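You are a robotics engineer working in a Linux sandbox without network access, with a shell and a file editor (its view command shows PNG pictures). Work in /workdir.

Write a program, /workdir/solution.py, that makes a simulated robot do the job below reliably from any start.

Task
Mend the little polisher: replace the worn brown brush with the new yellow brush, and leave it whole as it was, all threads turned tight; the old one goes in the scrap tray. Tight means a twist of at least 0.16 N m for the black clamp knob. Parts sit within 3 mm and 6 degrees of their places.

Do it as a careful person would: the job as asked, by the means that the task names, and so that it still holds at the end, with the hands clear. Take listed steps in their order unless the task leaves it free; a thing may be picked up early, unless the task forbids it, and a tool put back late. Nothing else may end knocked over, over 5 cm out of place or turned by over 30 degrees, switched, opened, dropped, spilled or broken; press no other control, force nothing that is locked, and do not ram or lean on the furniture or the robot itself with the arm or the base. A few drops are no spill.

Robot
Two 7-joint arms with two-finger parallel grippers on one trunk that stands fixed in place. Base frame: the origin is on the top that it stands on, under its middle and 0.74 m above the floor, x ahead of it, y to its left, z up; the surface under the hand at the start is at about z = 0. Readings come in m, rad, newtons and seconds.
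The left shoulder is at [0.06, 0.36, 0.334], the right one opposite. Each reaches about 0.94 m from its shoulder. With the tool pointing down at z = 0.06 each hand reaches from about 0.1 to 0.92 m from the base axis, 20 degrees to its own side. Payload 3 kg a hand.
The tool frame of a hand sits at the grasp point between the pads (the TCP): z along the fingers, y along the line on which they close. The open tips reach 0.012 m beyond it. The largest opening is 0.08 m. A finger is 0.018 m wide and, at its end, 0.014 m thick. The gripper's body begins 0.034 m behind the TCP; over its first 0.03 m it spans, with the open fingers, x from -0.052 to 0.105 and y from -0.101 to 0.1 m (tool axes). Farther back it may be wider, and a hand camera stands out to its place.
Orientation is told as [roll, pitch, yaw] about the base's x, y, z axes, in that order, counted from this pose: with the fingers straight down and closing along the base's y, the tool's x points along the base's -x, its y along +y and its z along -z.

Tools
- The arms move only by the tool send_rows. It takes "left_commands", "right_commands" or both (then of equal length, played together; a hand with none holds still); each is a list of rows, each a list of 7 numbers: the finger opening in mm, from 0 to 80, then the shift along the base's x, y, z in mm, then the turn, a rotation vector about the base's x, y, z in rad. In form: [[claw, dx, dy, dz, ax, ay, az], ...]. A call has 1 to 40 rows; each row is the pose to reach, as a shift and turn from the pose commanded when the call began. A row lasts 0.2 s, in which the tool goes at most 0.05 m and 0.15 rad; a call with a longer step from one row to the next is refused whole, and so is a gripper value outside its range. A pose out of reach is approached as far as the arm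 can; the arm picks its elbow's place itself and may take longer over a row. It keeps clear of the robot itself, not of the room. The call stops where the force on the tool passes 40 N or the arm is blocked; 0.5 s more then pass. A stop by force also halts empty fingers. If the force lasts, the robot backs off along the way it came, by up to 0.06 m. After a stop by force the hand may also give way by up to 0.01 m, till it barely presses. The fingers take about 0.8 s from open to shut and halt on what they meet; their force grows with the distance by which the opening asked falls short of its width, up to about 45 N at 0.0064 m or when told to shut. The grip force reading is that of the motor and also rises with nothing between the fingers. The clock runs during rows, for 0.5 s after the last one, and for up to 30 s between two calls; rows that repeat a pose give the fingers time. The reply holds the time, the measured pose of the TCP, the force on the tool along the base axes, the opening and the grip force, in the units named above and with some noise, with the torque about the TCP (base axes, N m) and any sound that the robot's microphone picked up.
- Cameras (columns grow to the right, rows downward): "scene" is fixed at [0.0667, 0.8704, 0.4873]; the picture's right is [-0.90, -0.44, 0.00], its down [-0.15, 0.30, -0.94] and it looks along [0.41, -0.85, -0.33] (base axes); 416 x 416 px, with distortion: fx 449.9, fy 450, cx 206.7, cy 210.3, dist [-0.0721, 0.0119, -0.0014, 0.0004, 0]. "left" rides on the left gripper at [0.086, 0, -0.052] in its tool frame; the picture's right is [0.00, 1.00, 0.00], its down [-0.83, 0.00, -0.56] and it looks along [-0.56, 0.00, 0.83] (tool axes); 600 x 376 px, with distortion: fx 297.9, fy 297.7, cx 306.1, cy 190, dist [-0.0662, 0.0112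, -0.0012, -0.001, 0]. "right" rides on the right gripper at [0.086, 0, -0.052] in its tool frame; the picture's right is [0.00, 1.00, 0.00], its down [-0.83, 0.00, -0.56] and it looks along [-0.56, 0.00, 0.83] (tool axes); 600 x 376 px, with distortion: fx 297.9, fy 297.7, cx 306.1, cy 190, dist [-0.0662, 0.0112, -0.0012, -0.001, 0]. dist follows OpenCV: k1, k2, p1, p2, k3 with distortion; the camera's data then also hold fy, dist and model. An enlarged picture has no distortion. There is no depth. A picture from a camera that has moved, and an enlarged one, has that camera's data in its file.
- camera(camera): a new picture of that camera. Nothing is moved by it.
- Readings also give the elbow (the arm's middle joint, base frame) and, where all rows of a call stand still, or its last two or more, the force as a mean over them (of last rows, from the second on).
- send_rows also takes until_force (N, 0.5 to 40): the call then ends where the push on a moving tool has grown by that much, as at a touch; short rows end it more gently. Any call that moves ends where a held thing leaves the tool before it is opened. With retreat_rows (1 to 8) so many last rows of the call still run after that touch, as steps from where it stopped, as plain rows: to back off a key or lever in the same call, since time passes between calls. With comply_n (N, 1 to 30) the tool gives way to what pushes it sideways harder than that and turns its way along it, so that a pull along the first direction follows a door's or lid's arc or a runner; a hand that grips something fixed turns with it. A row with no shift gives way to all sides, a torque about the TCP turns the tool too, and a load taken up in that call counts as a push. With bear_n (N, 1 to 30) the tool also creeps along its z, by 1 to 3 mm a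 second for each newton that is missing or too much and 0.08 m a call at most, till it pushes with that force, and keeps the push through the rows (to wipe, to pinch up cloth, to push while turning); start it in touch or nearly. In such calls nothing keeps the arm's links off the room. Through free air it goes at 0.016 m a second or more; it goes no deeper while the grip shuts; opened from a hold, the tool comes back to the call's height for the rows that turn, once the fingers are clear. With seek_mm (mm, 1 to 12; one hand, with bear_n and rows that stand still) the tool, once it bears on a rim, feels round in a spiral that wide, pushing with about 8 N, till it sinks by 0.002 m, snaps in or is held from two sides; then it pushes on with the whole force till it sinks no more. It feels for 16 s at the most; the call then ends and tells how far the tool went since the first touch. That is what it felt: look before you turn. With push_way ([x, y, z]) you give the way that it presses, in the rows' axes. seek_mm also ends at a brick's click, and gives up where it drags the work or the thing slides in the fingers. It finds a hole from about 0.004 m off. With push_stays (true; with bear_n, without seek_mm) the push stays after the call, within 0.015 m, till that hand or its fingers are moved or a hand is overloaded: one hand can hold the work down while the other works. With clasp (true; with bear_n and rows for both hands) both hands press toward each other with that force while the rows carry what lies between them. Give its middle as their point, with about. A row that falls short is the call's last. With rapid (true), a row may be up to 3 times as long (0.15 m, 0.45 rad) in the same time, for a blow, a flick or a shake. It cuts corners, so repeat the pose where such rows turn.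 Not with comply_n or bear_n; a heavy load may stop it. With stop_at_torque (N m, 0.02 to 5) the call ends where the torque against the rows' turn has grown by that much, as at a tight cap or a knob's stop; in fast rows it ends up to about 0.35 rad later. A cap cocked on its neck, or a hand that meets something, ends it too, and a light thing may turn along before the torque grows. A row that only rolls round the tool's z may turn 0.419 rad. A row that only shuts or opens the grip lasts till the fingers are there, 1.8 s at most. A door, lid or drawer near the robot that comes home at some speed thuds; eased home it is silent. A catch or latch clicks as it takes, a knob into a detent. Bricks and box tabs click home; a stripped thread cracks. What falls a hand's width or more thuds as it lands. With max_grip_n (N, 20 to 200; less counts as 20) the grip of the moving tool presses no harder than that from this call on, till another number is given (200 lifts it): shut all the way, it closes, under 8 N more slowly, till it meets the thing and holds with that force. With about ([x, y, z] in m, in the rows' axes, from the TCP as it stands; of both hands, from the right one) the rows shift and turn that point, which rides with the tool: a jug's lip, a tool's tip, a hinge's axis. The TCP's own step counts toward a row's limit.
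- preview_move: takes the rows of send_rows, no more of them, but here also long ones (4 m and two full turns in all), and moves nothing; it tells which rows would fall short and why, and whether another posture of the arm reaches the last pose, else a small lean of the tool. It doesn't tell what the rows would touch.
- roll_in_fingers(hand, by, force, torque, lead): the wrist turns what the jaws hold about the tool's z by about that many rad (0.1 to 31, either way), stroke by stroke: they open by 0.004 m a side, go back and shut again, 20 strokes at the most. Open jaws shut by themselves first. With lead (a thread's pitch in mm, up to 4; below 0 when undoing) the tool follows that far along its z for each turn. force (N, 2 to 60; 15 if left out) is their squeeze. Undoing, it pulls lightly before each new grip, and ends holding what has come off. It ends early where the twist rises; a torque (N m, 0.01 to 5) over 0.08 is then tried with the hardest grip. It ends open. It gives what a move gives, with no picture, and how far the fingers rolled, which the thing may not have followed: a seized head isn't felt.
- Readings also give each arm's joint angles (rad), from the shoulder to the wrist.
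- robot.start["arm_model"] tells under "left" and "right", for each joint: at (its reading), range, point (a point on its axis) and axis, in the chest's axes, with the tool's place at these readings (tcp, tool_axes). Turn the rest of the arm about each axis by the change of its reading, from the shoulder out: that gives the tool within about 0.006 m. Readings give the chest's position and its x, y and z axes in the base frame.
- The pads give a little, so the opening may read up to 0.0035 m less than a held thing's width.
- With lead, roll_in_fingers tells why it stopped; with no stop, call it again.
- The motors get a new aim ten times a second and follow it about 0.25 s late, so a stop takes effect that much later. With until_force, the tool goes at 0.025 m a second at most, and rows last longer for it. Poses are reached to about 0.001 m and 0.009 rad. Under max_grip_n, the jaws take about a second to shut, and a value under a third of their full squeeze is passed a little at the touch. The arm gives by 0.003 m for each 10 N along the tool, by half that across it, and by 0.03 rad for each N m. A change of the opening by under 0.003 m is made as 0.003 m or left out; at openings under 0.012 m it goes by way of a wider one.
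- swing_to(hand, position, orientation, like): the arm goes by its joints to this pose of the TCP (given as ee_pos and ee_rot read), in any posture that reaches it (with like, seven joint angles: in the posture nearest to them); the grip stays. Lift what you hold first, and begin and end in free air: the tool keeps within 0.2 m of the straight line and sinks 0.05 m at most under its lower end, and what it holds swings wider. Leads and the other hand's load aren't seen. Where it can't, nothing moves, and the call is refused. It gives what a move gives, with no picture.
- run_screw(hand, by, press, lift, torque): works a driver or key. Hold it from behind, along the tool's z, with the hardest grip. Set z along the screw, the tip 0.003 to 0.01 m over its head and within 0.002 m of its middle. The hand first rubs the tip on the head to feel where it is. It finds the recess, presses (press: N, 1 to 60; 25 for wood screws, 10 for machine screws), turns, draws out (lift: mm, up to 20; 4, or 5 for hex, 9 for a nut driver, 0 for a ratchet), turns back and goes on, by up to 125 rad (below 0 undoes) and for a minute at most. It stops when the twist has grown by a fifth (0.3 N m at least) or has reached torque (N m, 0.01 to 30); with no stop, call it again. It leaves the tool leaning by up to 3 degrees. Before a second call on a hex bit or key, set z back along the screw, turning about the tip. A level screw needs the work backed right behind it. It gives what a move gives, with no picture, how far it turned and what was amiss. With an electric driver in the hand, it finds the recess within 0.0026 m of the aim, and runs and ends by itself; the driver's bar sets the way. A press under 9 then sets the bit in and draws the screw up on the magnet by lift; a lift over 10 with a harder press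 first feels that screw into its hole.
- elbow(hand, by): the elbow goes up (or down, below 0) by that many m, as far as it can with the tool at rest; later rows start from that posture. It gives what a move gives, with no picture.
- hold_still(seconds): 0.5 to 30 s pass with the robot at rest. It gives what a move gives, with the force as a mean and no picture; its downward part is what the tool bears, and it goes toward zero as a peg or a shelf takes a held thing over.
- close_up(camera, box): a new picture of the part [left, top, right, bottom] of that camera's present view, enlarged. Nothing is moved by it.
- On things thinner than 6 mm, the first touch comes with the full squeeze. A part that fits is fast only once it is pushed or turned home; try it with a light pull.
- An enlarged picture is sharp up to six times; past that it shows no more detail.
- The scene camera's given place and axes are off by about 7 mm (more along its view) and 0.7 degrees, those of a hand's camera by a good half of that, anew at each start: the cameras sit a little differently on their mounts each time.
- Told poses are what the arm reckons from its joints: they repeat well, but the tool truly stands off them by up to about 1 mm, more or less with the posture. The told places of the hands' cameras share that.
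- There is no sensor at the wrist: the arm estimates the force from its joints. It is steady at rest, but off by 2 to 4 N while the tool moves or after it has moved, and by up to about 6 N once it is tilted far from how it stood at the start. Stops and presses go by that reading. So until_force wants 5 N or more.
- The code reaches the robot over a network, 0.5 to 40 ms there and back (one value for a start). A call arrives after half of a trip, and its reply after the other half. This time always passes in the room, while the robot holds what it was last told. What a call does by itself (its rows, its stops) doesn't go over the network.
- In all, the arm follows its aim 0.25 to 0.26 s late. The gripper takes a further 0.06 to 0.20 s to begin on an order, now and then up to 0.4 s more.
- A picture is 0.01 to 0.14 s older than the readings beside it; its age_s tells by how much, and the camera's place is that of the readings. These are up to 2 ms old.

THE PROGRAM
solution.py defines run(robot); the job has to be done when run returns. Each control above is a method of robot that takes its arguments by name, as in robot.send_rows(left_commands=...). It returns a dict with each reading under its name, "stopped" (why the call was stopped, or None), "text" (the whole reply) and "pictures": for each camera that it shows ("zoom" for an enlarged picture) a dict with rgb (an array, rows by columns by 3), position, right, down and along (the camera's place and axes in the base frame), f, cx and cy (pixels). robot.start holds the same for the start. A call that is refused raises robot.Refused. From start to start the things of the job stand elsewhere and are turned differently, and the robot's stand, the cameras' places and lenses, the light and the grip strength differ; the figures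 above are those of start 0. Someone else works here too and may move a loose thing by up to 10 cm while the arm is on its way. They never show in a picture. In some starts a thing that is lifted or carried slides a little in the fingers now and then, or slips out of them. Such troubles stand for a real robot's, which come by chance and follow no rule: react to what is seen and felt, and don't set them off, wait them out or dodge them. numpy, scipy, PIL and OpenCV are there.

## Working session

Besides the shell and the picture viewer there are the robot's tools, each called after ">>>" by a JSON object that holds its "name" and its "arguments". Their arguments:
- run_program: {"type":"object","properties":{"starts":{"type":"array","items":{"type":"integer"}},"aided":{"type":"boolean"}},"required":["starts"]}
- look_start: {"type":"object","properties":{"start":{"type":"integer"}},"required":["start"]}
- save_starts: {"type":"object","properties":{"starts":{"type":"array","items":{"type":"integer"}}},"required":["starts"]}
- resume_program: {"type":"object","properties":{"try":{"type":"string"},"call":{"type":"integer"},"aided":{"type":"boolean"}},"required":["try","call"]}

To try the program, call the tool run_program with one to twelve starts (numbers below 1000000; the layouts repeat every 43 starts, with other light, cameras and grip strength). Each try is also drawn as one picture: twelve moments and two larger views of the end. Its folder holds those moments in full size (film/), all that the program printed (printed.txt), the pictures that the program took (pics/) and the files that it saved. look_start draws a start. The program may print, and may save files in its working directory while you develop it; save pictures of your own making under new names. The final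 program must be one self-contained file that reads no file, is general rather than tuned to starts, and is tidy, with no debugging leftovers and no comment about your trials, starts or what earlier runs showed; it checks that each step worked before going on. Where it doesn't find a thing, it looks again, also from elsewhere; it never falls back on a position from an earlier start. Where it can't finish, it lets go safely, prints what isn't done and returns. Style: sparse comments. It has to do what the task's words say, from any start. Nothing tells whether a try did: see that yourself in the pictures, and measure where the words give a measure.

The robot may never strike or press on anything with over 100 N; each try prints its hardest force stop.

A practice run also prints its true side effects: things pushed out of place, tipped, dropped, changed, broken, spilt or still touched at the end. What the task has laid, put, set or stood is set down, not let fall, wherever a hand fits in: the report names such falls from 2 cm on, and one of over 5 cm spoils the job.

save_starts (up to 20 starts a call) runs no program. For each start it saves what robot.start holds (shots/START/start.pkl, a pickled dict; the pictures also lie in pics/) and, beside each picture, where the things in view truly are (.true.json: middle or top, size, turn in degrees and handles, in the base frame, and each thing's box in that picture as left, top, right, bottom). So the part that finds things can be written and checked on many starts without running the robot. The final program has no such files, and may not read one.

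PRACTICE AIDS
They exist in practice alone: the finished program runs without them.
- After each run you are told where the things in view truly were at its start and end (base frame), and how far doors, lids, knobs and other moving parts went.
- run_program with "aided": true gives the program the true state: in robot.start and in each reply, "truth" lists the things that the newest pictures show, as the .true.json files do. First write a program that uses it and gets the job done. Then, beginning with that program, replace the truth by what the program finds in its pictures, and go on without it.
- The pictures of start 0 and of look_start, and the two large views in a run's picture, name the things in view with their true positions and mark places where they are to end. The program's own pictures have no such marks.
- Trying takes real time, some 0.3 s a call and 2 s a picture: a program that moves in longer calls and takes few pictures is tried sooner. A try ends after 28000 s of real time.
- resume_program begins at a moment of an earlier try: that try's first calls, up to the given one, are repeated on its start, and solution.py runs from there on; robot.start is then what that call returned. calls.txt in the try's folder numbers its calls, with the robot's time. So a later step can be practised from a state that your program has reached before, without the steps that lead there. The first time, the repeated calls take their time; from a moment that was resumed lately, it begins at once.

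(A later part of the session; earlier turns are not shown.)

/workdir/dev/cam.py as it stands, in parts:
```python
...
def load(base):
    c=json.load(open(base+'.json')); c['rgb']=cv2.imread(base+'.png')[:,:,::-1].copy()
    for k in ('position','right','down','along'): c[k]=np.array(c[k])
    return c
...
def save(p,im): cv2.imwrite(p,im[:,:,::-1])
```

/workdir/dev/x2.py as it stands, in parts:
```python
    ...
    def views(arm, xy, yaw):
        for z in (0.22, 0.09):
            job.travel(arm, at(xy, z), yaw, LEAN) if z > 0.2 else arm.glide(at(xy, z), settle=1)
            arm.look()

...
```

```bash
cd /workdir; cat dev/a_head.py; cat dev/debug.py
```

```text
"""Replace the worn brush of the little polisher.

The parts come off the spindle one by one and wait on the table, the worn brush goes in the tray,
and the stack is built up again on the new brush. All places are measured with the hands' cameras.
"""
from collections import namedtuple
from contextlib import suppress
from dataclasses import dataclass, replace
from itertools import product

import cv2
import numpy as np
from scipy import ndimage, optimize
from scipy.spatial.transform import Rotation as Rot

UP = np.array([0.0, 0.0, 1.0])
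TOOL_DOWN = np.diag([-1.0, 1.0, -1.0])
# At this lean the spindle passes between the palm and the hand's camera.
LEAN = np.pi / 4
# Heights of the TCP that clear the spindle, and everything on the table.
TRAVEL, HIGH = 0.22, 0.36
MEETING = np.array([0.36, 0.0, HIGH])

SPINDLE_TOP = 0.170
KNOB_ON_TIP = 0.166
COLLAR_TOP = 0.046
BASE_TOP = 0.040
TRAY_FLOOR = 0.004
# About how high a wheel lies that has fallen on the tray, the polisher or another part.
PERCH = 0.02
# How far from a wheel's axis the open fingers come down beside its rim.
STANDOFF = 0.043
BORE = 0.0064
PITCH = 0.00125
# The knob needs 0.16 N m; the rest covers the error of the arm's reading.
TWIST = 0.35

TABLE, RED, NOT_RED, GROUND, GOLD, BLUE, PLAIN, BROWN, DARK, LIGHT = range(10)

# An upright box with rounded corners, whose faces along x may lean inward.
Solid = namedtuple('Solid', 'x y yaw half_x half_y round top bottom taper', defaults=[-1.0, 0.0])

# The robot's mast, the things along the back of the table, and the walls.
FIXTURES = (Solid(0, 0, 0, 0, 0, 0.03, 2.0), Solid(0, 0, 0, 0, 0, 0.05, 0.06), Solid(0, 0, 0, 0.075, 0.027, 0, 0.13),
            Solid(1.6, 0, 0, 1.0, 2.0, 0, 0.04), Solid(1.63, 0, 0, 1.0, 2.0, 0, 0.21),
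            Solid(1.6, -1.4, 0, 1.02, 0.95, 0, 0.11), Solid(1.76, 0, 0, 1.0, 2.0, 0, 2.0),
            Solid(0, 1.88, 0, 2.0, 1.0, 0, 2.0), Solid(0, -1.88, 0, 2.0, 1.0, 0, 2.0))

# Balls round the gripper and the wrist: x, y, z in the tool frame, and the radius.
HAND_BALLS = np.array(
    [[0, y, -0.004, 0.013] for y in (-0.034, 0.034)]
    + [[0, y, z, 0.024] for y in (-0.082, -0.04, 0, 0.04, 0.082) for z in (-0.056, -0.088)]
    + [[0.094, 0, -0.066, 0.026], [-0.041, 0, -0.055, 0.02], [-0.041, 0, -0.075, 0.02]]
    + [[0, 0, z, 0.052] for z in (-0.14, -0.19, -0.24)])


class Trouble(Exception):
    """The job can't go on."""


class Again(Trouble):
    """The step has to be planned anew."""


class Slip(Trouble):
    """The part has left the fingers of the arm that is given with this."""


def wrap(angle):
    return (angle + np.pi) % (2 * np.pi) - np.pi


def heading(yaw):
    return np.stack(np.broadcast_arrays(np.cos(yaw), np.sin(yaw), 0.0), -1)


def at(xy, z):
    return np.array([xy[0], xy[1], z])


def apart(a, b):
    return np.hypot(a[0] - b[0], a[1] - b[1])


def stance(yaw, lean=0.0):
    """Tool axes with the wrist leaning toward yaw and the camera on top."""
    angles = np.stack(np.broadcast_arrays(0.0, lean, yaw), -1)
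    return Rot.from_euler('xyz', angles).as_matrix() @ TOOL_DOWN


def turn_between(a, b):
    return Rot.from_matrix(a @ b.T).magnitude()


def span(half, step):
    return step * np.arange(-int(half / step), int(half / step) + 1)


def lattice(*axes):
    return np.stack(np.meshgrid(*axes, indexing='ij'), -1).reshape(-1, len(axes))


def circle(radius, z, count):
    return radius * heading(np.linspace(0, 2 * np.pi, count, endpoint=False)) + z * UP


def frame(half_x, half_y, z):
    shares = np.linspace(-0.85, 0.85, 5)
    return np.r_[lattice(half_x * shares, [-half_y, half_y], [z]), lattice([-half_x, half_x], half_y * shares, [z])]


def board(rises, sides):
    """Points on the leaflet's sloping face, from the middle of its front edge."""
    return lattice(rises, sides) @ np.array([[0.5, 0, 0.866], [0, 1, 0]])


def pattern(*groups):
    """Points with the colour expected at each, from groups of (points, colour)."""
    return (np.concatenate([points for points, _ in groups]),
            np.concatenate([np.full(len(points), 1 << colour, np.uint16) for points, colour in groups]))


def rings(*faces):
    return pattern(*((circle(radius, z, 16), colour) for radius, z, colour in faces))


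def post(xy, radius, top):
    return Solid(xy[0], xy[1], 0.0, 0.0, 0.0, radius, top)


def distance(solids, points):
    """Distance of points from the nearest solid."""
    nearest = np.full(points.shape[:-1], 1.0)
    for s in solids:
        dx, dy = points[..., 0] - s.x, points[..., 1] - s.y
        u = np.abs(dx * np.cos(s.yaw) + dy * np.sin(s.yaw)) - s.half_x
        u = (u + s.taper * points[..., 2]) / np.hypot(1, s.taper)
        v = np.abs(dy * np.cos(s.yaw) - dx * np.sin(s.yaw)) - s.half_y
        side = np.hypot(np.maximum(u, 0), np.maximum(v, 0)) + np.minimum(np.maximum(u, v), 0) - s.round
        above = np.maximum(points[..., 2] - s.top, s.bottom - points[..., 2])
        outside = np.hypot(np.maximum(side, 0), np.maximum(above, 0))
        nearest = np.minimum(nearest, outside + np.minimum(np.maximum(side, above), 0))
    return nearest


@dataclass(eq=False)
class Thing:
    name: str
    looks: tuple = ()
    yaws: tuple = (0.0,)
    least: float = 0.85  # share of its looks that has to match
    shown: float = 0.75  # share that has to be in view


@dataclass(eq=False)
class Part(Thing):
    rims: tuple = ()  # circles: radius, height over the foot
    height: float = 0.029
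    radius: float = 0.047
    grip: float = 0.0338  # height of the TCP over the foot
    width: float = 0.030  # as the fingers read it
    lean: float = LEAN
    lobe: float = 0.0
    aside: float = 0.0  # how far off its axis the fingers take it
    leeway: float = 0.0  # how much narrower it is from other sides


BASE = Thing('polisher', pattern((frame(0.078, 0.058, BASE_TOP), RED), (frame(0.071, 0.051, BASE_TOP), RED),
                                 (frame(0.094, 0.074, 0.025), NOT_RED), (frame(0.104, 0.084, 0.025), TABLE)),
             tuple(span(1.5, 0.31)), least=0.65)
HALF_HIDDEN_BASE = replace(BASE, least=0.57, shown=0.5)
TRAY = Thing('scrap tray', pattern((frame(0.069, 0.059, 0.016), PLAIN), (frame(0.05, 0.04, 0.01), PLAIN),
                                   (frame(0.083, 0.073, 0.012), TABLE), (frame(0.093, 0.083, 0.012), TABLE)),
             tuple(span(1.5, 0.35)))
LEAFLET = Thing('leaflet', pattern((board([0.008, 0.02], span(0.2, 0.049)), PLAIN),
                                   (board([0.02, 0.04, 0.06], [-0.2, 0.2]), PLAIN),
                                   (lattice([-0.008, -0.02], span(0.2, 0.049), [0.0]), TABLE),
                                   (board([0.005, 0.02, 0.035], [-0.222, 0.222]), TABLE)),
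                tuple(span(0.65, 0.1)), least=0.88, shown=0.5)

HUB = ((BORE, 0.029), (0.015, 0.029), (0.016, 0.028))
WHEEL_RIM = (0.0469, 0.018)
WORN = Part('worn brush', rings((0.003, 0.029, DARK), (0.011, 0.029, BROWN), (0.019, 0.019, BROWN),
                                (0.027, 0.017, BROWN)), rims=HUB + ((0.021, 0.019),))
YELLOW = Part('yellow brush', rings((0.027, 0.017, GOLD), (0.040, 0.017, GOLD), (0.056, 0.005, TABLE)),
              least=0.78, rims=HUB + ((0.021, 0.019),))
BLACK = Part('black brush', rings((0.012, 0.029, LIGHT), (0.026, 0.017, DARK), (0.039, 0.017, DARK),
                                  (0.056, 0.005, TABLE)), rims=HUB + ((0.021, 0.019),))
CREAM = Part('buffing wheel', rings((0.012, 0.029, BLUE), (0.024, 0.018, PLAIN), (0.042, 0.018, PLAIN),
                                    (0.056, 0.005, TABLE)), least=0.78, rims=HUB + ((0.0197, 0.019), WHEEL_RIM))
SPACER = Part('spacer', rings((0.010, 0.012, GOLD), (0.012, 0.012, GOLD), (0.022, 0.005, GROUND)),
              rims=((0.0071, 0.012), (0.0149, 0.0115)), height=0.012, radius=0.015, grip=0.017, width=0.029)
FLANGE = Part('flange', rings((0.012, 0.008, PLAIN), (0.022, 0.003, PLAIN), (0.032, 0.001, GROUND)),
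              rims=((0.0064, 0.013), (0.013, 0.013), (0.026, 0.0028)), height=0.013, radius=0.026, grip=0.0188,
              width=0.025)
KNOB = Part('knob', rings((0.006, 0.013, PLAIN), (0.014, 0.013, PLAIN), (0.026, 0.013, GROUND)),
            rims=((0.0185, 0.0185), (0.0185, 0.007)), height=0.020, radius=0.020, grip=0.014, width=0.0375,
            lean=0.0, lobe=0.0013)
# What shows of the bare spindle's foot, and of the wheel under the knob.
COLLAR = Part('collar', rims=((0.0178, 0.0), (0.0198, -0.003)), grip=0.0)
WHEEL = Part('wheel', rims=(WHEEL_RIM,), grip=0.0)

OVER_THE_BRUSH = (SPACER, BLACK, CREAM, FLANGE, KNOB)
WHEELS = (WORN, YELLOW, BLACK, CREAM)


def on_edge(part, colour):
    hoop = circle(0.75 * part.radius, 0, 12)[:, ::-1] + part.radius * UP
    around = frame(part.height / 2 + 0.011, part.radius + 0.007, part.radius)
    return replace(part, looks=pattern((hoop, colour), (around, TABLE)), yaws=tuple(span(1.5, 0.3)), rims=(),
                   grip=max(part.radius, part.grip), leeway=part.width - part.height)


def on_hub(wheel):
    """Upside down, a wheel fits between the fingers only near its rim."""
    face = tuple((radius, z + 0.01) for radius, z in wheel.rims[len(HUB):])
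    return replace(wheel, rims=((0.0071, wheel.height), *face), grip=0.018, width=0.078, aside=0.032)


def without_table(part):
    points, bits = part.looks
    return replace(part, looks=(points[bits != 1 << TABLE], bits[bits != 1 << TABLE]), least=0.85)


PERCHED = {part: without_table(part) for part in WHEELS}

# How else a part may lie after a fall: upside down, or on its edge with its axis along the yaw.
TUMBLED = {
    **{wheel: (on_hub(wheel),) for wheel in WHEELS},
    SPACER: (on_edge(SPACER, GOLD),),
    FLANGE: (replace(FLANGE, rims=((BORE, 0.013), (0.026, 0.013)), grip=0.0165, width=0.05),),
    KNOB: (replace(KNOB, looks=rings((0.0075, 0.02, GOLD), (0.015, 0.013, PLAIN), (0.026, 0.007, GROUND)),
                   rims=((0.004, 0.02), (0.0105, 0.02)), grip=0.0165, lobe=0.0), on_edge(KNOB, PLAIN)),
}




# ---- dev wrapper ----
import time as _time, traceback as _tb, functools as _ft
_LOG = []
_TRUTH = {}
_STATE = {'depth': 0, 'job': None, 'n': 0, 'pic': 0}
_NAMES = {'polisher': 'little polisher', 'scrap tray': 'scrap tray', 'leaflet': 'polisher leaflet', 'worn brush': 'worn brown brush',
          'yellow brush': 'new yellow brush', 'black brush': 'black shine brush', 'buffing wheel': 'cream buffing wheel',
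          'spacer': 'brass spacer', 'flange': 'steel flange', 'knob': 'black clamp knob'}


def _fmt(v):
    if isinstance(v, (Thing, Arm)):
        return v.name
    if isinstance(v, View):
        return f'view{getattr(v, "no", "")}'
    if isinstance(v, np.ndarray):
        return np.array2string(v, precision=4, suppress_small=True, separator=',', max_line_width=200) if v.size < 9 else f'arr{v.shape}'
    if isinstance(v, (float, np.floating)):
        return f'{v:.4f}'
    if isinstance(v, (tuple, list)):
        return '(' + ','.join(_fmt(x) for x in v[:8]) + ')'
    return str(v)


def _log(text):
    job = _STATE['job']
    t = job.arms[0].state['time_s'] if job else 0
    with open('log.txt', 'a') as f:
        f.write(f'{t:6.1f} #{_STATE["n"]:<3d} ' + ' ' * _STATE['depth'] + text + '\n')


def _err(job, thing):
    tr = _TRUTH.get(_NAMES.get(thing.name))
    if tr is None or thing not in job.spots:
        return ''
    c = tr.get('centre', tr.get('top'))
    return f' spot={_fmt(job.spots[thing])} err_mm={np.round(1000 * (job.spots[thing][:2] - np.array(c[:2])), 1)}'


def _wrap(owner, name, quiet=False):
    fn = getattr(owner, name) if owner else globals()[name]

    @_ft.wraps(fn)
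    def inner(*a, **k):
        shown = a[1:] if owner is Job else a
        head = f'{name}(' + ','.join(_fmt(x) for x in shown) + ')'
        if not quiet:
            _log(head)
        _STATE['depth'] += 1
        t0 = _time.process_time()
        try:
            out = fn(*a, **k)
        except BaseException as e:
            _STATE['depth'] -= 1
            _log(f'!! {name} raised {type(e).__name__} {e} line {_tb.extract_tb(e.__traceback__)[-1].lineno}')
            raise
        _STATE['depth'] -= 1
        extra = ''
        if name == 'find':
            extra = _err(a[0], a[1])
        if name in ('measure_spindle', 'calibrate'):
            extra = _err(a[0], BASE)
        if name == 'measure_part':
            extra = _err(a[0], a[2])
        if quiet or out is not None or extra:
            _log(f'{head if quiet else name} -> {_fmt(out)}{extra}' + (f' cpu {_time.process_time() - t0:.1f}' if quiet else ''))
        return out
    if owner:
        setattr(owner, name, inner)
    else:
        globals()[name] = inner


for _n in ('survey hunt travel calibrate lookout reach_spindle lift take_off pick_up set_down park scrap put_on tighten recover bring withdraw hand_over straddle reach_tumbled').split():
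    _wrap(Job, _n)
for _n in 'find parking choose measure_spindle measure_part'.split():
    _wrap(Job, _n, True)
for _n in 'vault baulk in_fingers grasp roll spin catch_tip slide_on dab touch pinch_rim'.split():
    _wrap(Arm, _n, True)
for _n in 'fit mount_by_pads mount_by_part'.split():
    _wrap(None, _n, True)

_follow = Arm.follow


def _follow2(self, points, rots, settle=0, **options):
    out = _follow(self, points, rots, settle, **options)
    if out == 'fell short':
        _log(f'  [fell short {self.name} at {_fmt(self.pos)} yaw {self.yaw:.2f} wanted {_fmt(points[-1])} rot {turn_between(self.rot, rots[-1]):.2f} q {_fmt(self.reading("joint angles"))}]')
    return out


Arm.follow = _follow2
_call, _look, _init = Arm.call, Arm.look, Job.__init__
_VIEWS = []


def _call2(self, tool, **options):
    _STATE['n'] += 1
    reply = _call(self, tool, **options)
    for tr in reply.get('truth') or []:
        _TRUTH[tr['name']] = tr
    if tool != 'camera' and 'time_s' in reply:
        _q = self.chain.inverse(self.pos[None], self.rot[None])[0]
        _e = self.chain.forward(_q)[2][0, 3]
        with open('q.txt', 'a') as f:
            f.write(f"{reply['time_s']:.1f} #{_STATE['n']} {tool[:5]} {self.name} {np.round(self.pos, 2)} yaw {np.arctan2(-self.rot[0, 1], self.rot[1, 1]):.2f} q {np.round(self.reading('joint angles'), 2)} elbow {np.round(self.reading('elbow'), 2)} plan {np.round(_e, 2)} off {np.linalg.norm(self.reading('elbow') - _e):.2f}\n")
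    if reply.get('stopped'):
        _log(f'  [{tool} {self.name} pos={_fmt(self.pos)} F={_fmt(self.reading("wrist_force"))} w={self.width:.4f} stop={(reply.get("stopped") or "")[:70]}]')
    for key in reply:
        if 'sound' in key or 'heard' in key:
            _log(f'  [sound {reply[key]}]')
    return reply


def _look2(self, mask=True):
    view = _look(self, mask)
    _STATE['pic'] += 1
    if np.linalg.norm(self.pos - self.aim) > 0.001 or turn_between(self.rot, self.aim_rot) > 0.012:
        _log(f'  [off aim {_fmt(1000 * (self.pos - self.aim))} {turn_between(self.rot, self.aim_rot):.3f}]')
    view.no = _STATE['pic']
    _VIEWS.append(dict(no=view.no, n=_STATE['n'], arm=self.name, picture={k: v for k, v in view.picture.items()}, pos=view.pos, rot=view.rot,
                       mount=self.mount.copy(), width=self.width, held=self.held.name if self.held else None,
                       truth={k: dict(v) for k, v in _TRUTH.items()}))
    return view


def _init2(self, robot):
    _init(self, robot)
    _STATE['job'] = self
    for tr in robot.start.get('truth') or []:
        _TRUTH[tr['name']] = tr


Arm.call, Arm.look, Job.__init__ = _call2, _look2, _init2
_run = run


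def run(robot):
    import pickle
    try:
        _run(robot)
    except BaseException:
        _log(_tb.format_exc())
        print(_tb.format_exc()[-600:])
    finally:
        pickle.dump(_VIEWS, open('views.pkl', 'wb'))
        print('calls', _STATE['n'], 'pics', _STATE['pic'], 'time', _STATE['job'].arms[0].state['time_s'], 'cpu', round(_time.process_time()))
```

```bash
cd /workdir; ls runs | grep -E "056|066"; d=runs/066_start17206; grep -n "#22[0-9] \|#21[0-9] " $d/log.txt | cut -c1-220 | head -70; grep "#2[0-3][0-9] " $d/q.txt | cut -c1-200
```

```text
056_start17206
056_start17209
056_start17210
056_start17214
066_start17206
066_start17209
066_start17210
066_start17216
066_start17220
066_start17225
184: 366.1 #210   vault(left,[0.1242,0.5914,0.42  ],1.3000,0.7854) -> None cpu 0.1
185: 366.1 #210  choose(yellow brush,polisher) -> (right,0.7854,polisher) cpu 0.2
186: 366.1 #210  pick_up(right,yellow brush,0.7854)
187: 367.4 #211   travel(right,[ 0.1949,-0.3251, 0.22  ],0.2523,0.7854)
188: 372.3 #213   find(yellow brush,(view29),[ 0.1949,-0.3251, 0.    ],(0.1300,0.1300)) -> True spot=[ 0.1973,-0.3233, 0.    ] err_mm=[ 1.3 -2.3] cpu 0.0
189: 374.3 #215    fit(view30,yellow brush,[ 0.1973,-0.3233, 0.0338],(0.0070,0.0070,0,0,0,0)) -> ([-0.0016, 0.0016, 0.    , 0.    , 0.    , 0.    ],0.5833) cpu 0.0
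190: 374.3 #215    fit(view30,yellow brush,[ 0.1973,-0.3233, 0.018 ],(0.0070,0.0070,0,0,0,0)) -> ([-0.002 , 0.0024, 0.    , 0.    , 0.    , 0.    ],0.3229) cpu 0.0
191: 374.3 #215   measure_part(view30,yellow brush) -> yellow brush spot=[ 0.1957,-0.3217, 0.    ] err_mm=[-0.3 -0.7] cpu 0.1
192: 378.5 #218   grasp(right,yellow brush,yellow brush) -> True cpu 0.0
193: 380.0 #219  pick_up -> True
194: 380.0 #219  put_on(right,yellow brush)
195: 380.0 #219   reach_spindle(right,yellow brush)
196: 380.0 #219    lookout(right,[ 0.2236,-0.0985, 0.046 ],0.0280,1.0117,0.7854)
197: 380.0 #220     travel(right,[0.3084,0.0372,0.22  ],1.0117,0.7854)
198: 386.1 #223    lookout -> view32
199: 386.1 #223     fit(view32,collar,[ 0.2236,-0.0985, 0.046 ],(0.0030,0.0030,0,0,0,0)) -> ([ 0.0007,-0.0005, 0.    , 0.    , 0.    , 0.    ],0.5730) cpu 0.0
200: 386.1 #223     fit(view32,collar,[ 0.258 ,-0.0798, 0.046 ],(0.0080,0.0080,0,0,0,0)) -> ([ 0.0018,-0.0047, 0.    , 0.    , 0.    , 0.    ],0.1875) cpu 0.0
201: 386.1 #223    measure_spindle(view32) -> True spot=[ 0.2243,-0.0989,-1.538 ] err_mm=[ 0.3 -0.9] cpu 0.1
202: 386.1 #223   reach_spindle -> 1.0117
203: 388.1 #224     [send_rows right pos=[ 0.2339,-0.0795, 0.2189] F=[ 1.8, 5.4,-1.6] w=0.0299 stop=stopped in row 7 (right hand): the force on the tool passed its limit ]
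204: 389.6 #226       [swing_to right pos=[ 0.2333,-0.08  , 0.3597] F=[-1.5, 1.2,-5.1] w=0.0299 stop=refused: it found no way there; nothing moved]
350.5 #200 send_ left [0.26 0.14 0.08] yaw -0.84 q [ 0.68  0.28  0.15  2.5  -0.04  1.15  0.04] elbow [0.18 0.25 0.61] plan [0.17 0.24 0.62] off 0.01
352.2 #201 send_ left [0.26 0.14 0.05] yaw -0.84 q [ 0.68  0.37  0.15  2.48 -0.06  1.08  0.05] elbow [0.2  0.23 0.6 ] plan [0.19 0.22 0.6 ] off 0.02
354.3 #202 send_ left [0.26 0.14 0.04] yaw -0.84 q [ 0.69  0.4   0.14  2.48 -0.07  1.06  0.06] elbow [0.21 0.23 0.59] plan [0.19 0.21 0.59] off 0.02
355.3 #203 send_ left [0.26 0.14 0.04] yaw -0.84 q [ 0.68  0.4   0.14  2.48 -0.07  1.06  0.06] elbow [0.21 0.23 0.59] plan [0.19 0.21 0.59] off 0.02
356.6 #204 send_ left [0.26 0.14 0.04] yaw -0.84 q [ 0.68  0.4   0.14  2.48 -0.07  1.06  0.06] elbow [0.21 0.23 0.59] plan [0.19 0.21 0.59] off 0.02
357.7 #205 send_ left [0.26 0.14 0.08] yaw -0.84 q [ 0.68  0.28  0.16  2.5  -0.04  1.15  0.04] elbow [0.18 0.25 0.62] plan [0.17 0.24 0.62] off 0.01
359.5 #206 send_ left [0.26 0.14 0.22] yaw -0.84 q [ 0.66 -0.08  0.18  2.47  0.01  1.53 -0.01] elbow [0.1  0.31 0.66] plan [0.1  0.32 0.66] off 0.00
361.2 #208 send_ left [0.26 0.14 0.36] yaw -0.84 q [ 0.65 -0.27  0.18  2.28  0.02  1.91 -0.04] elbow [0.05 0.35 0.66] plan [0.06 0.36 0.66] off 0.02
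365.1 #209 swing left [0.12 0.59 0.42] yaw 1.30 q [-1.32 -0.46  0.01  2.31  0.    2.08 -0.01] elbow [0.04 0.29 0.65] plan [0.04 0.29 0.65] off 0.00
366.1 #210 send_ left [0.12 0.59 0.42] yaw 1.30 q [-1.32 -0.46  0.02  2.31  0.    2.08 -0.01] elbow [0.04 0.29 0.65] plan [0.04 0.29 0.65] off 0.00
367.4 #211 send_ right [ 0.12 -0.59  0.42] yaw -1.30 q [-1.3  -0.46  0.    2.31  0.    2.08 -0.  ] elbow [ 0.04 -0.3   0.65] plan [ 0.04 -0.3   0.65] off 0.00
372.3 #212 send_ right [ 0.2  -0.32  0.22] yaw 0.25 q [-0.36 -0.71  0.69  2.93  0.26  1.62 -0.34] elbow [-0.07 -0.25  0.61] plan [-0.04 -0.39  0.64] off 0.14
374.3 #214 send_ right [ 0.2  -0.32  0.09] yaw 0.25 q [-0.61 -0.13  0.93  2.98  0.14  1.04 -0.1 ] elbow [ 0.1  -0.31  0.65] plan [ 0.11 -0.35  0.66] off 0.04
375.1 #216 send_ right [ 0.2  -0.32  0.07] yaw 0.26 q [-0.66  0.01  0.92  2.98 -0.    0.94  0.01] elbow [ 0.14 -0.34  0.65] plan [ 0.14 -0.34  0.65] off 0.00
377.2 #217 send_ right [ 0.2  -0.32  0.03] yaw 0.25 q [-0.63  0.3   0.73  2.93 -0.37  0.83  0.27] elbow [ 0.22 -0.41  0.62] plan [ 0.2  -0.32  0.63] off 0.09
378.5 #218 send_ right [ 0.2  -0.32  0.03] yaw 0.25 q [-0.63  0.3   0.73  2.93 -0.37  0.83  0.28] elbow [ 0.22 -0.41  0.62] plan [ 0.2  -0.32  0.63] off 0.09
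380.0 #219 send_ right [ 0.2  -0.32  0.06] yaw 0.25 q [-0.7   0.1   0.91  2.97 -0.12  0.9   0.1 ] elbow [ 0.17 -0.36  0.64] plan [ 0.16 -0.33  0.64] off 0.03
385.0 #221 send_ right [0.31 0.02 0.22] yaw 0.99 q [ 0.07  0.65  1.07  1.86 -0.36  1.77  0.36] elbow [ 0.28 -0.27  0.56] plan [ 0.16 -0.2   0.6 ] off 0.14
386.1 #222 send_ right [0.31 0.04 0.22] yaw 1.01 q [ 0.13  0.68  1.05  1.8  -0.38  1.8   0.37] elbow [ 0.28 -0.26  0.55] plan [ 0.16 -0.19  0.59] off 0.14
388.1 #224 send_ right [ 0.23 -0.08  0.22] yaw 1.01 q [-0.56  0.22  1.58  2.38 -0.15  1.53  0.17] elbow [ 0.16 -0.33  0.64] plan [ 0.1  -0.29  0.65] off 0.07
389.6 #225 send_ right [ 0.23 -0.08  0.36] yaw 1.01 q [-0.89  0.45  2.03  2.18 -0.18  1.92  0.33] elbow [ 0.18 -0.39  0.64] plan [ 0.07 -0.34  0.66] off 0.12
391.0 #227 send_ right [ 0.27 -0.03  0.36] yaw 1.01 q [-0.51  0.14  1.58  1.98 -0.07  1.92  0.11] elbow [ 0.14 -0.31  0.65] plan [ 0.1  -0.29  0.65] off 0.04
391.8 #228 elbow right [ 0.27 -0.03  0.36] yaw 1.01 q [-0.51  0.14  1.58  1.98 -0.07  1.92  0.11] elbow [ 0.14 -0.31  0.65] plan [ 0.1  -0.29  0.65] off 0.04
395.0 #229 swing right [ 0.27 -0.03  0.36] yaw 1.01 q [-0.    0.    1.02  1.98  0.    1.92  0.  ] elbow [ 0.1  -0.29  0.65] plan [ 0.1  -0.29  0.65] off 0.00
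398.0 #230 swing right [ 0.12 -0.59  0.42] yaw -1.30 q [-1.32 -0.47  0.01  2.31  0.    2.08 -0.01] elbow [ 0.04 -0.29  0.65] plan [ 0.04 -0.29  0.65] off 0.00
399.0 #231 send_ right [ 0.12 -0.59  0.42] yaw -1.30 q [-1.32 -0.47  0.01  2.31  0.    2.08 -0.01] elbow [ 0.04 -0.29  0.65] plan [ 0.04 -0.29  0.65] off 0.00
403.0 #232 send_ right [ 0.12 -0.6   0.07] yaw -1.20 q [-1.3   0.2   0.02  2.65 -0.06  1.07 -0.02] elbow [ 0.1  -0.5   0.63] plan [ 0.1  -0.5   0.63] off 0.00
404.5 #233 send_ right [ 0.12 -0.6   0.06] yaw -1.20 q [-1.3   0.26  0.02  2.64 -0.06  1.03 -0.02] elbow [ 0.11 -0.51  0.62] plan [ 0.11 -0.51  0.62] off 0.00
405.5 #234 send_ right [ 0.12 -0.6   0.06] yaw -1.20 q [-1.29  0.26  0.02  2.64 -0.06  1.03 -0.02] elbow [ 0.11 -0.51  0.62] plan [ 0.11 -0.51  0.62] off 0.00
406.6 #235 send_ right [ 0.12 -0.6   0.06] yaw -1.20 q [-1.29  0.26  0.01  2.64 -0.06  1.03 -0.02] elbow [ 0.1  -0.52  0.62] plan [ 0.11 -0.51  0.62] off 0.00
408.3 #236 send_ right [ 0.13 -0.6   0.22] yaw -1.20 q [-1.26 -0.21 -0.01  2.62 -0.04  1.52 -0.04] elbow [ 0.06 -0.37  0.66] plan [ 0.06 -0.37  0.66] off 0.00
412.4 #237 send_ right [ 0.3  -0.52  0.07] yaw -0.60 q [-0.94  0.29  0.32  2.52 -0.1   1.14  0.08] elbow [ 0.18 -0.48  0.61] plan [ 0.2  -0.45  0.62] off 0.03
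414.0 #238 send_ right [ 0.3  -0.53  0.06] yaw -0.60 q [-0.93  0.35  0.3   2.5  -0.12  1.09  0.1 ] elbow [ 0.19 -0.49  0.6 ] plan [ 0.21 -0.46  0.61] off 0.03
417.4 #239 send_ right [ 0.3  -0.53  0.03] yaw -0.60 q [-0.92  0.42  0.28  2.48 -0.14  1.05  0.11] elbow [ 0.2  -0.51  0.59] plan [ 0.22 -0.47  0.59] off 0.04
```

```bash
cd /workdir; d=runs/066_start17206; ls $d $d/pics | head -70; sed -n 204,240p $d/log.txt | cut -c1-200; sed -n 220,228p $d/calls.txt | cut -c1-260
```

```text
runs/066_start17206:
calls.txt
film
film.png
log.txt
pics
printed.txt
q.txt
solution.py
views.pkl

runs/066_start17206/pics:
000_left.json
000_left.png
000_right.json
000_right.png
000_scene.json
000_scene.png
011_left.json
011_left.png
012_left.json
012_left.png
013_right.json
013_right.png
014_right.json
014_right.png
016_left.json
016_left.png
022_right.json
022_right.png
030_right.json
030_right.png
032_right.json
032_right.png
035_right.json
035_right.png
037_right.json
037_right.png
047_left.json
047_left.png
049_left.json
049_left.png
051_left.json
051_left.png
053_left.json
053_left.png
057_left.json
057_left.png
158_left.json
158_left.png
161_left.json
161_left.png
174_left.json
174_left.png
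177_left.json
177_left.png
191_left.json
191_left.png
194_left.json
194_left.png
208_left.json
208_left.png
211_left.json
211_left.png
225_left.json
225_left.png
228_left.json
228_left.png
233_left.json
233_left.png
 389.6 #226       [swing_to right pos=[ 0.2333,-0.08  , 0.3597] F=[-1.5, 1.2,-5.1] w=0.0299 stop=refused: it found no way there; nothing moved]
 399.0 #231    vault(right,[ 0.1242,-0.5912, 0.42  ],-1.3000,0.7854) -> None cpu 0.1
 399.0 #231   !! baulk raised Again  line 647
 399.0 #231  !! put_on raised Again  line 647
 399.0 #231  park(right)
 399.0 #231   parking(right,yellow brush) -> ([ 0.125,-0.6  , 0.   ],-1.2000) cpu 0.3
 399.0 #231   set_down(right,[ 0.125,-0.6  , 0.   ],0.0000,-1.2000)
 399.0 #231    travel(right,[ 0.125 ,-0.6   , 0.0738],-1.2000,0.7854)
 404.5 #233      [send_rows right pos=[ 0.1247,-0.6003, 0.0571] F=[0.7,1.8,0.8] w=0.0299 stop=stopped in row 5 (right hand): the force on the tool changed by as muc]
 405.5 #234       [send_rows right pos=[ 0.1247,-0.6004, 0.0568] F=[-0.4, 1. , 2.1] w=0.0299 stop=stopped in row 2 (right hand): the force on the tool changed by as muc]
 406.6 #235       [send_rows right pos=[ 0.1249,-0.6004, 0.0564] F=[0.1,2.1,2.1] w=0.0299 stop=stopped in row 3 (right hand): the force on the tool changed by as muc]
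 406.6 #235    touch(right,0.0288) -> 0.0564 cpu 0.0
 408.3 #236   set_down -> False
 408.3 #236   parking(right,yellow brush) -> ([ 0.3  ,-0.525, 0.   ],-0.6000) cpu 0.3
 408.3 #236   set_down(right,[ 0.3  ,-0.525, 0.   ],0.0000,-0.6000)
 408.3 #236    travel(right,[ 0.3   ,-0.525 , 0.0738],-0.6000,0.7854)
 414.0 #238      [send_rows right pos=[ 0.2998,-0.5253, 0.0556] F=[-2. , 0.8, 1.6] w=0.0299 stop=stopped in row 6 (right hand): the force on the tool changed by as muc]
 417.4 #239       [send_rows right pos=[ 0.3   ,-0.5253, 0.033 ] F=[0.2,0.8,2.7] w=0.0299 stop=stopped in row 14 (right hand): the force on the tool changed by as mu]
 418.4 #240       [send_rows right pos=[ 0.3   ,-0.5253, 0.033 ] F=[0.2,1.6,2.6] w=0.0299 stop=stopped in row 3 (right hand): the force on the tool changed by as muc]
 418.4 #240    touch(right,0.0288) -> 0.0330 cpu 0.0
 422.6 #244    find(yellow brush,(view33),[ 0.3  ,-0.525, 0.   ],(0.1300,0.1300)) -> True spot=[ 0.3043,-0.5288, 0.    ] err_mm=[-0.7 -0.8] cpu 0.0
 422.6 #244   set_down -> True
 422.6 #244  choose(yellow brush,polisher) -> (right,0.7854,polisher) cpu 0.1
 422.6 #244  pick_up(right,yellow brush,0.7854)
 422.6 #244   travel(right,[ 0.3043,-0.5288, 0.22  ],-0.6049,0.7854)
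 423.8 #246   find(yellow brush,(view34),[ 0.3043,-0.5288, 0.    ],(0.1300,0.1300)) -> True spot=[ 0.3047,-0.5287, 0.    ] err_mm=[-0.3 -0.7] cpu 0.0
 425.8 #248    fit(view35,yellow brush,[ 0.3047,-0.5287, 0.0338],(0.0070,0.0070,0,0,0,0)) -> ([-0.0005, 0.0003, 0.    , 0.    , 0.    , 0.    ],0.5833) cpu 0.1
 425.8 #248    fit(view35,yellow brush,[ 0.3047,-0.5287, 0.018 ],(0.0070,0.0070,0,0,0,0)) -> ([-0.0012,-0.0003, 0.    , 0.    , 0.    , 0.    ],0.3021) cpu 0.0
 425.8 #248   measure_part(view35,yellow brush) -> yellow brush spot=[ 0.3042,-0.5284, 0.    ] err_mm=[-0.8 -0.4] cpu 0.1
 430.0 #251   grasp(right,yellow brush,yellow brush) -> True cpu 0.0
 431.4 #252  pick_up -> True
 431.4 #252  put_on(right,yellow brush)
 431.4 #252   reach_spindle(right,yellow brush)
 431.4 #252    lookout(right,[ 0.2243,-0.0989, 0.046 ],0.0280,0.5589,0.7854)
 431.4 #253     travel(right,[ 0.36  ,-0.0141, 0.22  ],0.5589,0.7854)
 439.2 #256      vault(right,[ 0.36  ,-0.0141, 0.22  ],0.5589,0.7854) -> None cpu 0.0
 439.2 #257    lookout -> view37
220 380.0 s camera
221 385.0 s send_rows
222 386.1 s send_rows
223 386.1 s camera
224 388.1 s send_rows
225 389.6 s send_rows
226 391.0 s send_rows
227 391.8 s elbow
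228 395.0 s swing_to
```

```bash
cd /workdir; python3 - <<'E'
import pickle, numpy as np
from PIL import Image
V=pickle.load(open('runs/066_start17206/views.pkl','rb'))
ims=[v['picture']['rgb'] for v in V if v['no'] in (31,32,36,37)]
Image.fromarray(np.vstack([np.hstack(ims[:2]),np.hstack(ims[2:])]).astype(np.uint8)).save('/tmp/m.png')
for v in V:
    if v['no'] in (31,32,36,37):
        print(v['no'],v['n'],v['pos'],{k:(t.get('centre'),t.get('turn')) for k,t in v['truth'].items() if 'yellow' in k or 'little' in k})
E
```

```text
31 220 [ 0.1958 -0.3217  0.0631] {'little polisher': ([0.224, -0.098, 0.085], None), 'new yellow brush': ([0.199, -0.321, 0.044], None)}
32 223 [0.309  0.0374 0.2201] {'little polisher': ([0.224, -0.098, 0.085], None), 'new yellow brush': ([0.311, 0.041, 0.202], None)}
36 253 [ 0.304  -0.5283  0.0636] {'little polisher': ([0.224, -0.098, 0.085], None), 'new yellow brush': ([0.305, -0.528, 0.044], None)}
37 257 [ 0.3596 -0.0139  0.2193] {'little polisher': ([0.224, -0.098, 0.085], None), 'new yellow brush': ([0.36, -0.013, 0.201], None)}
```

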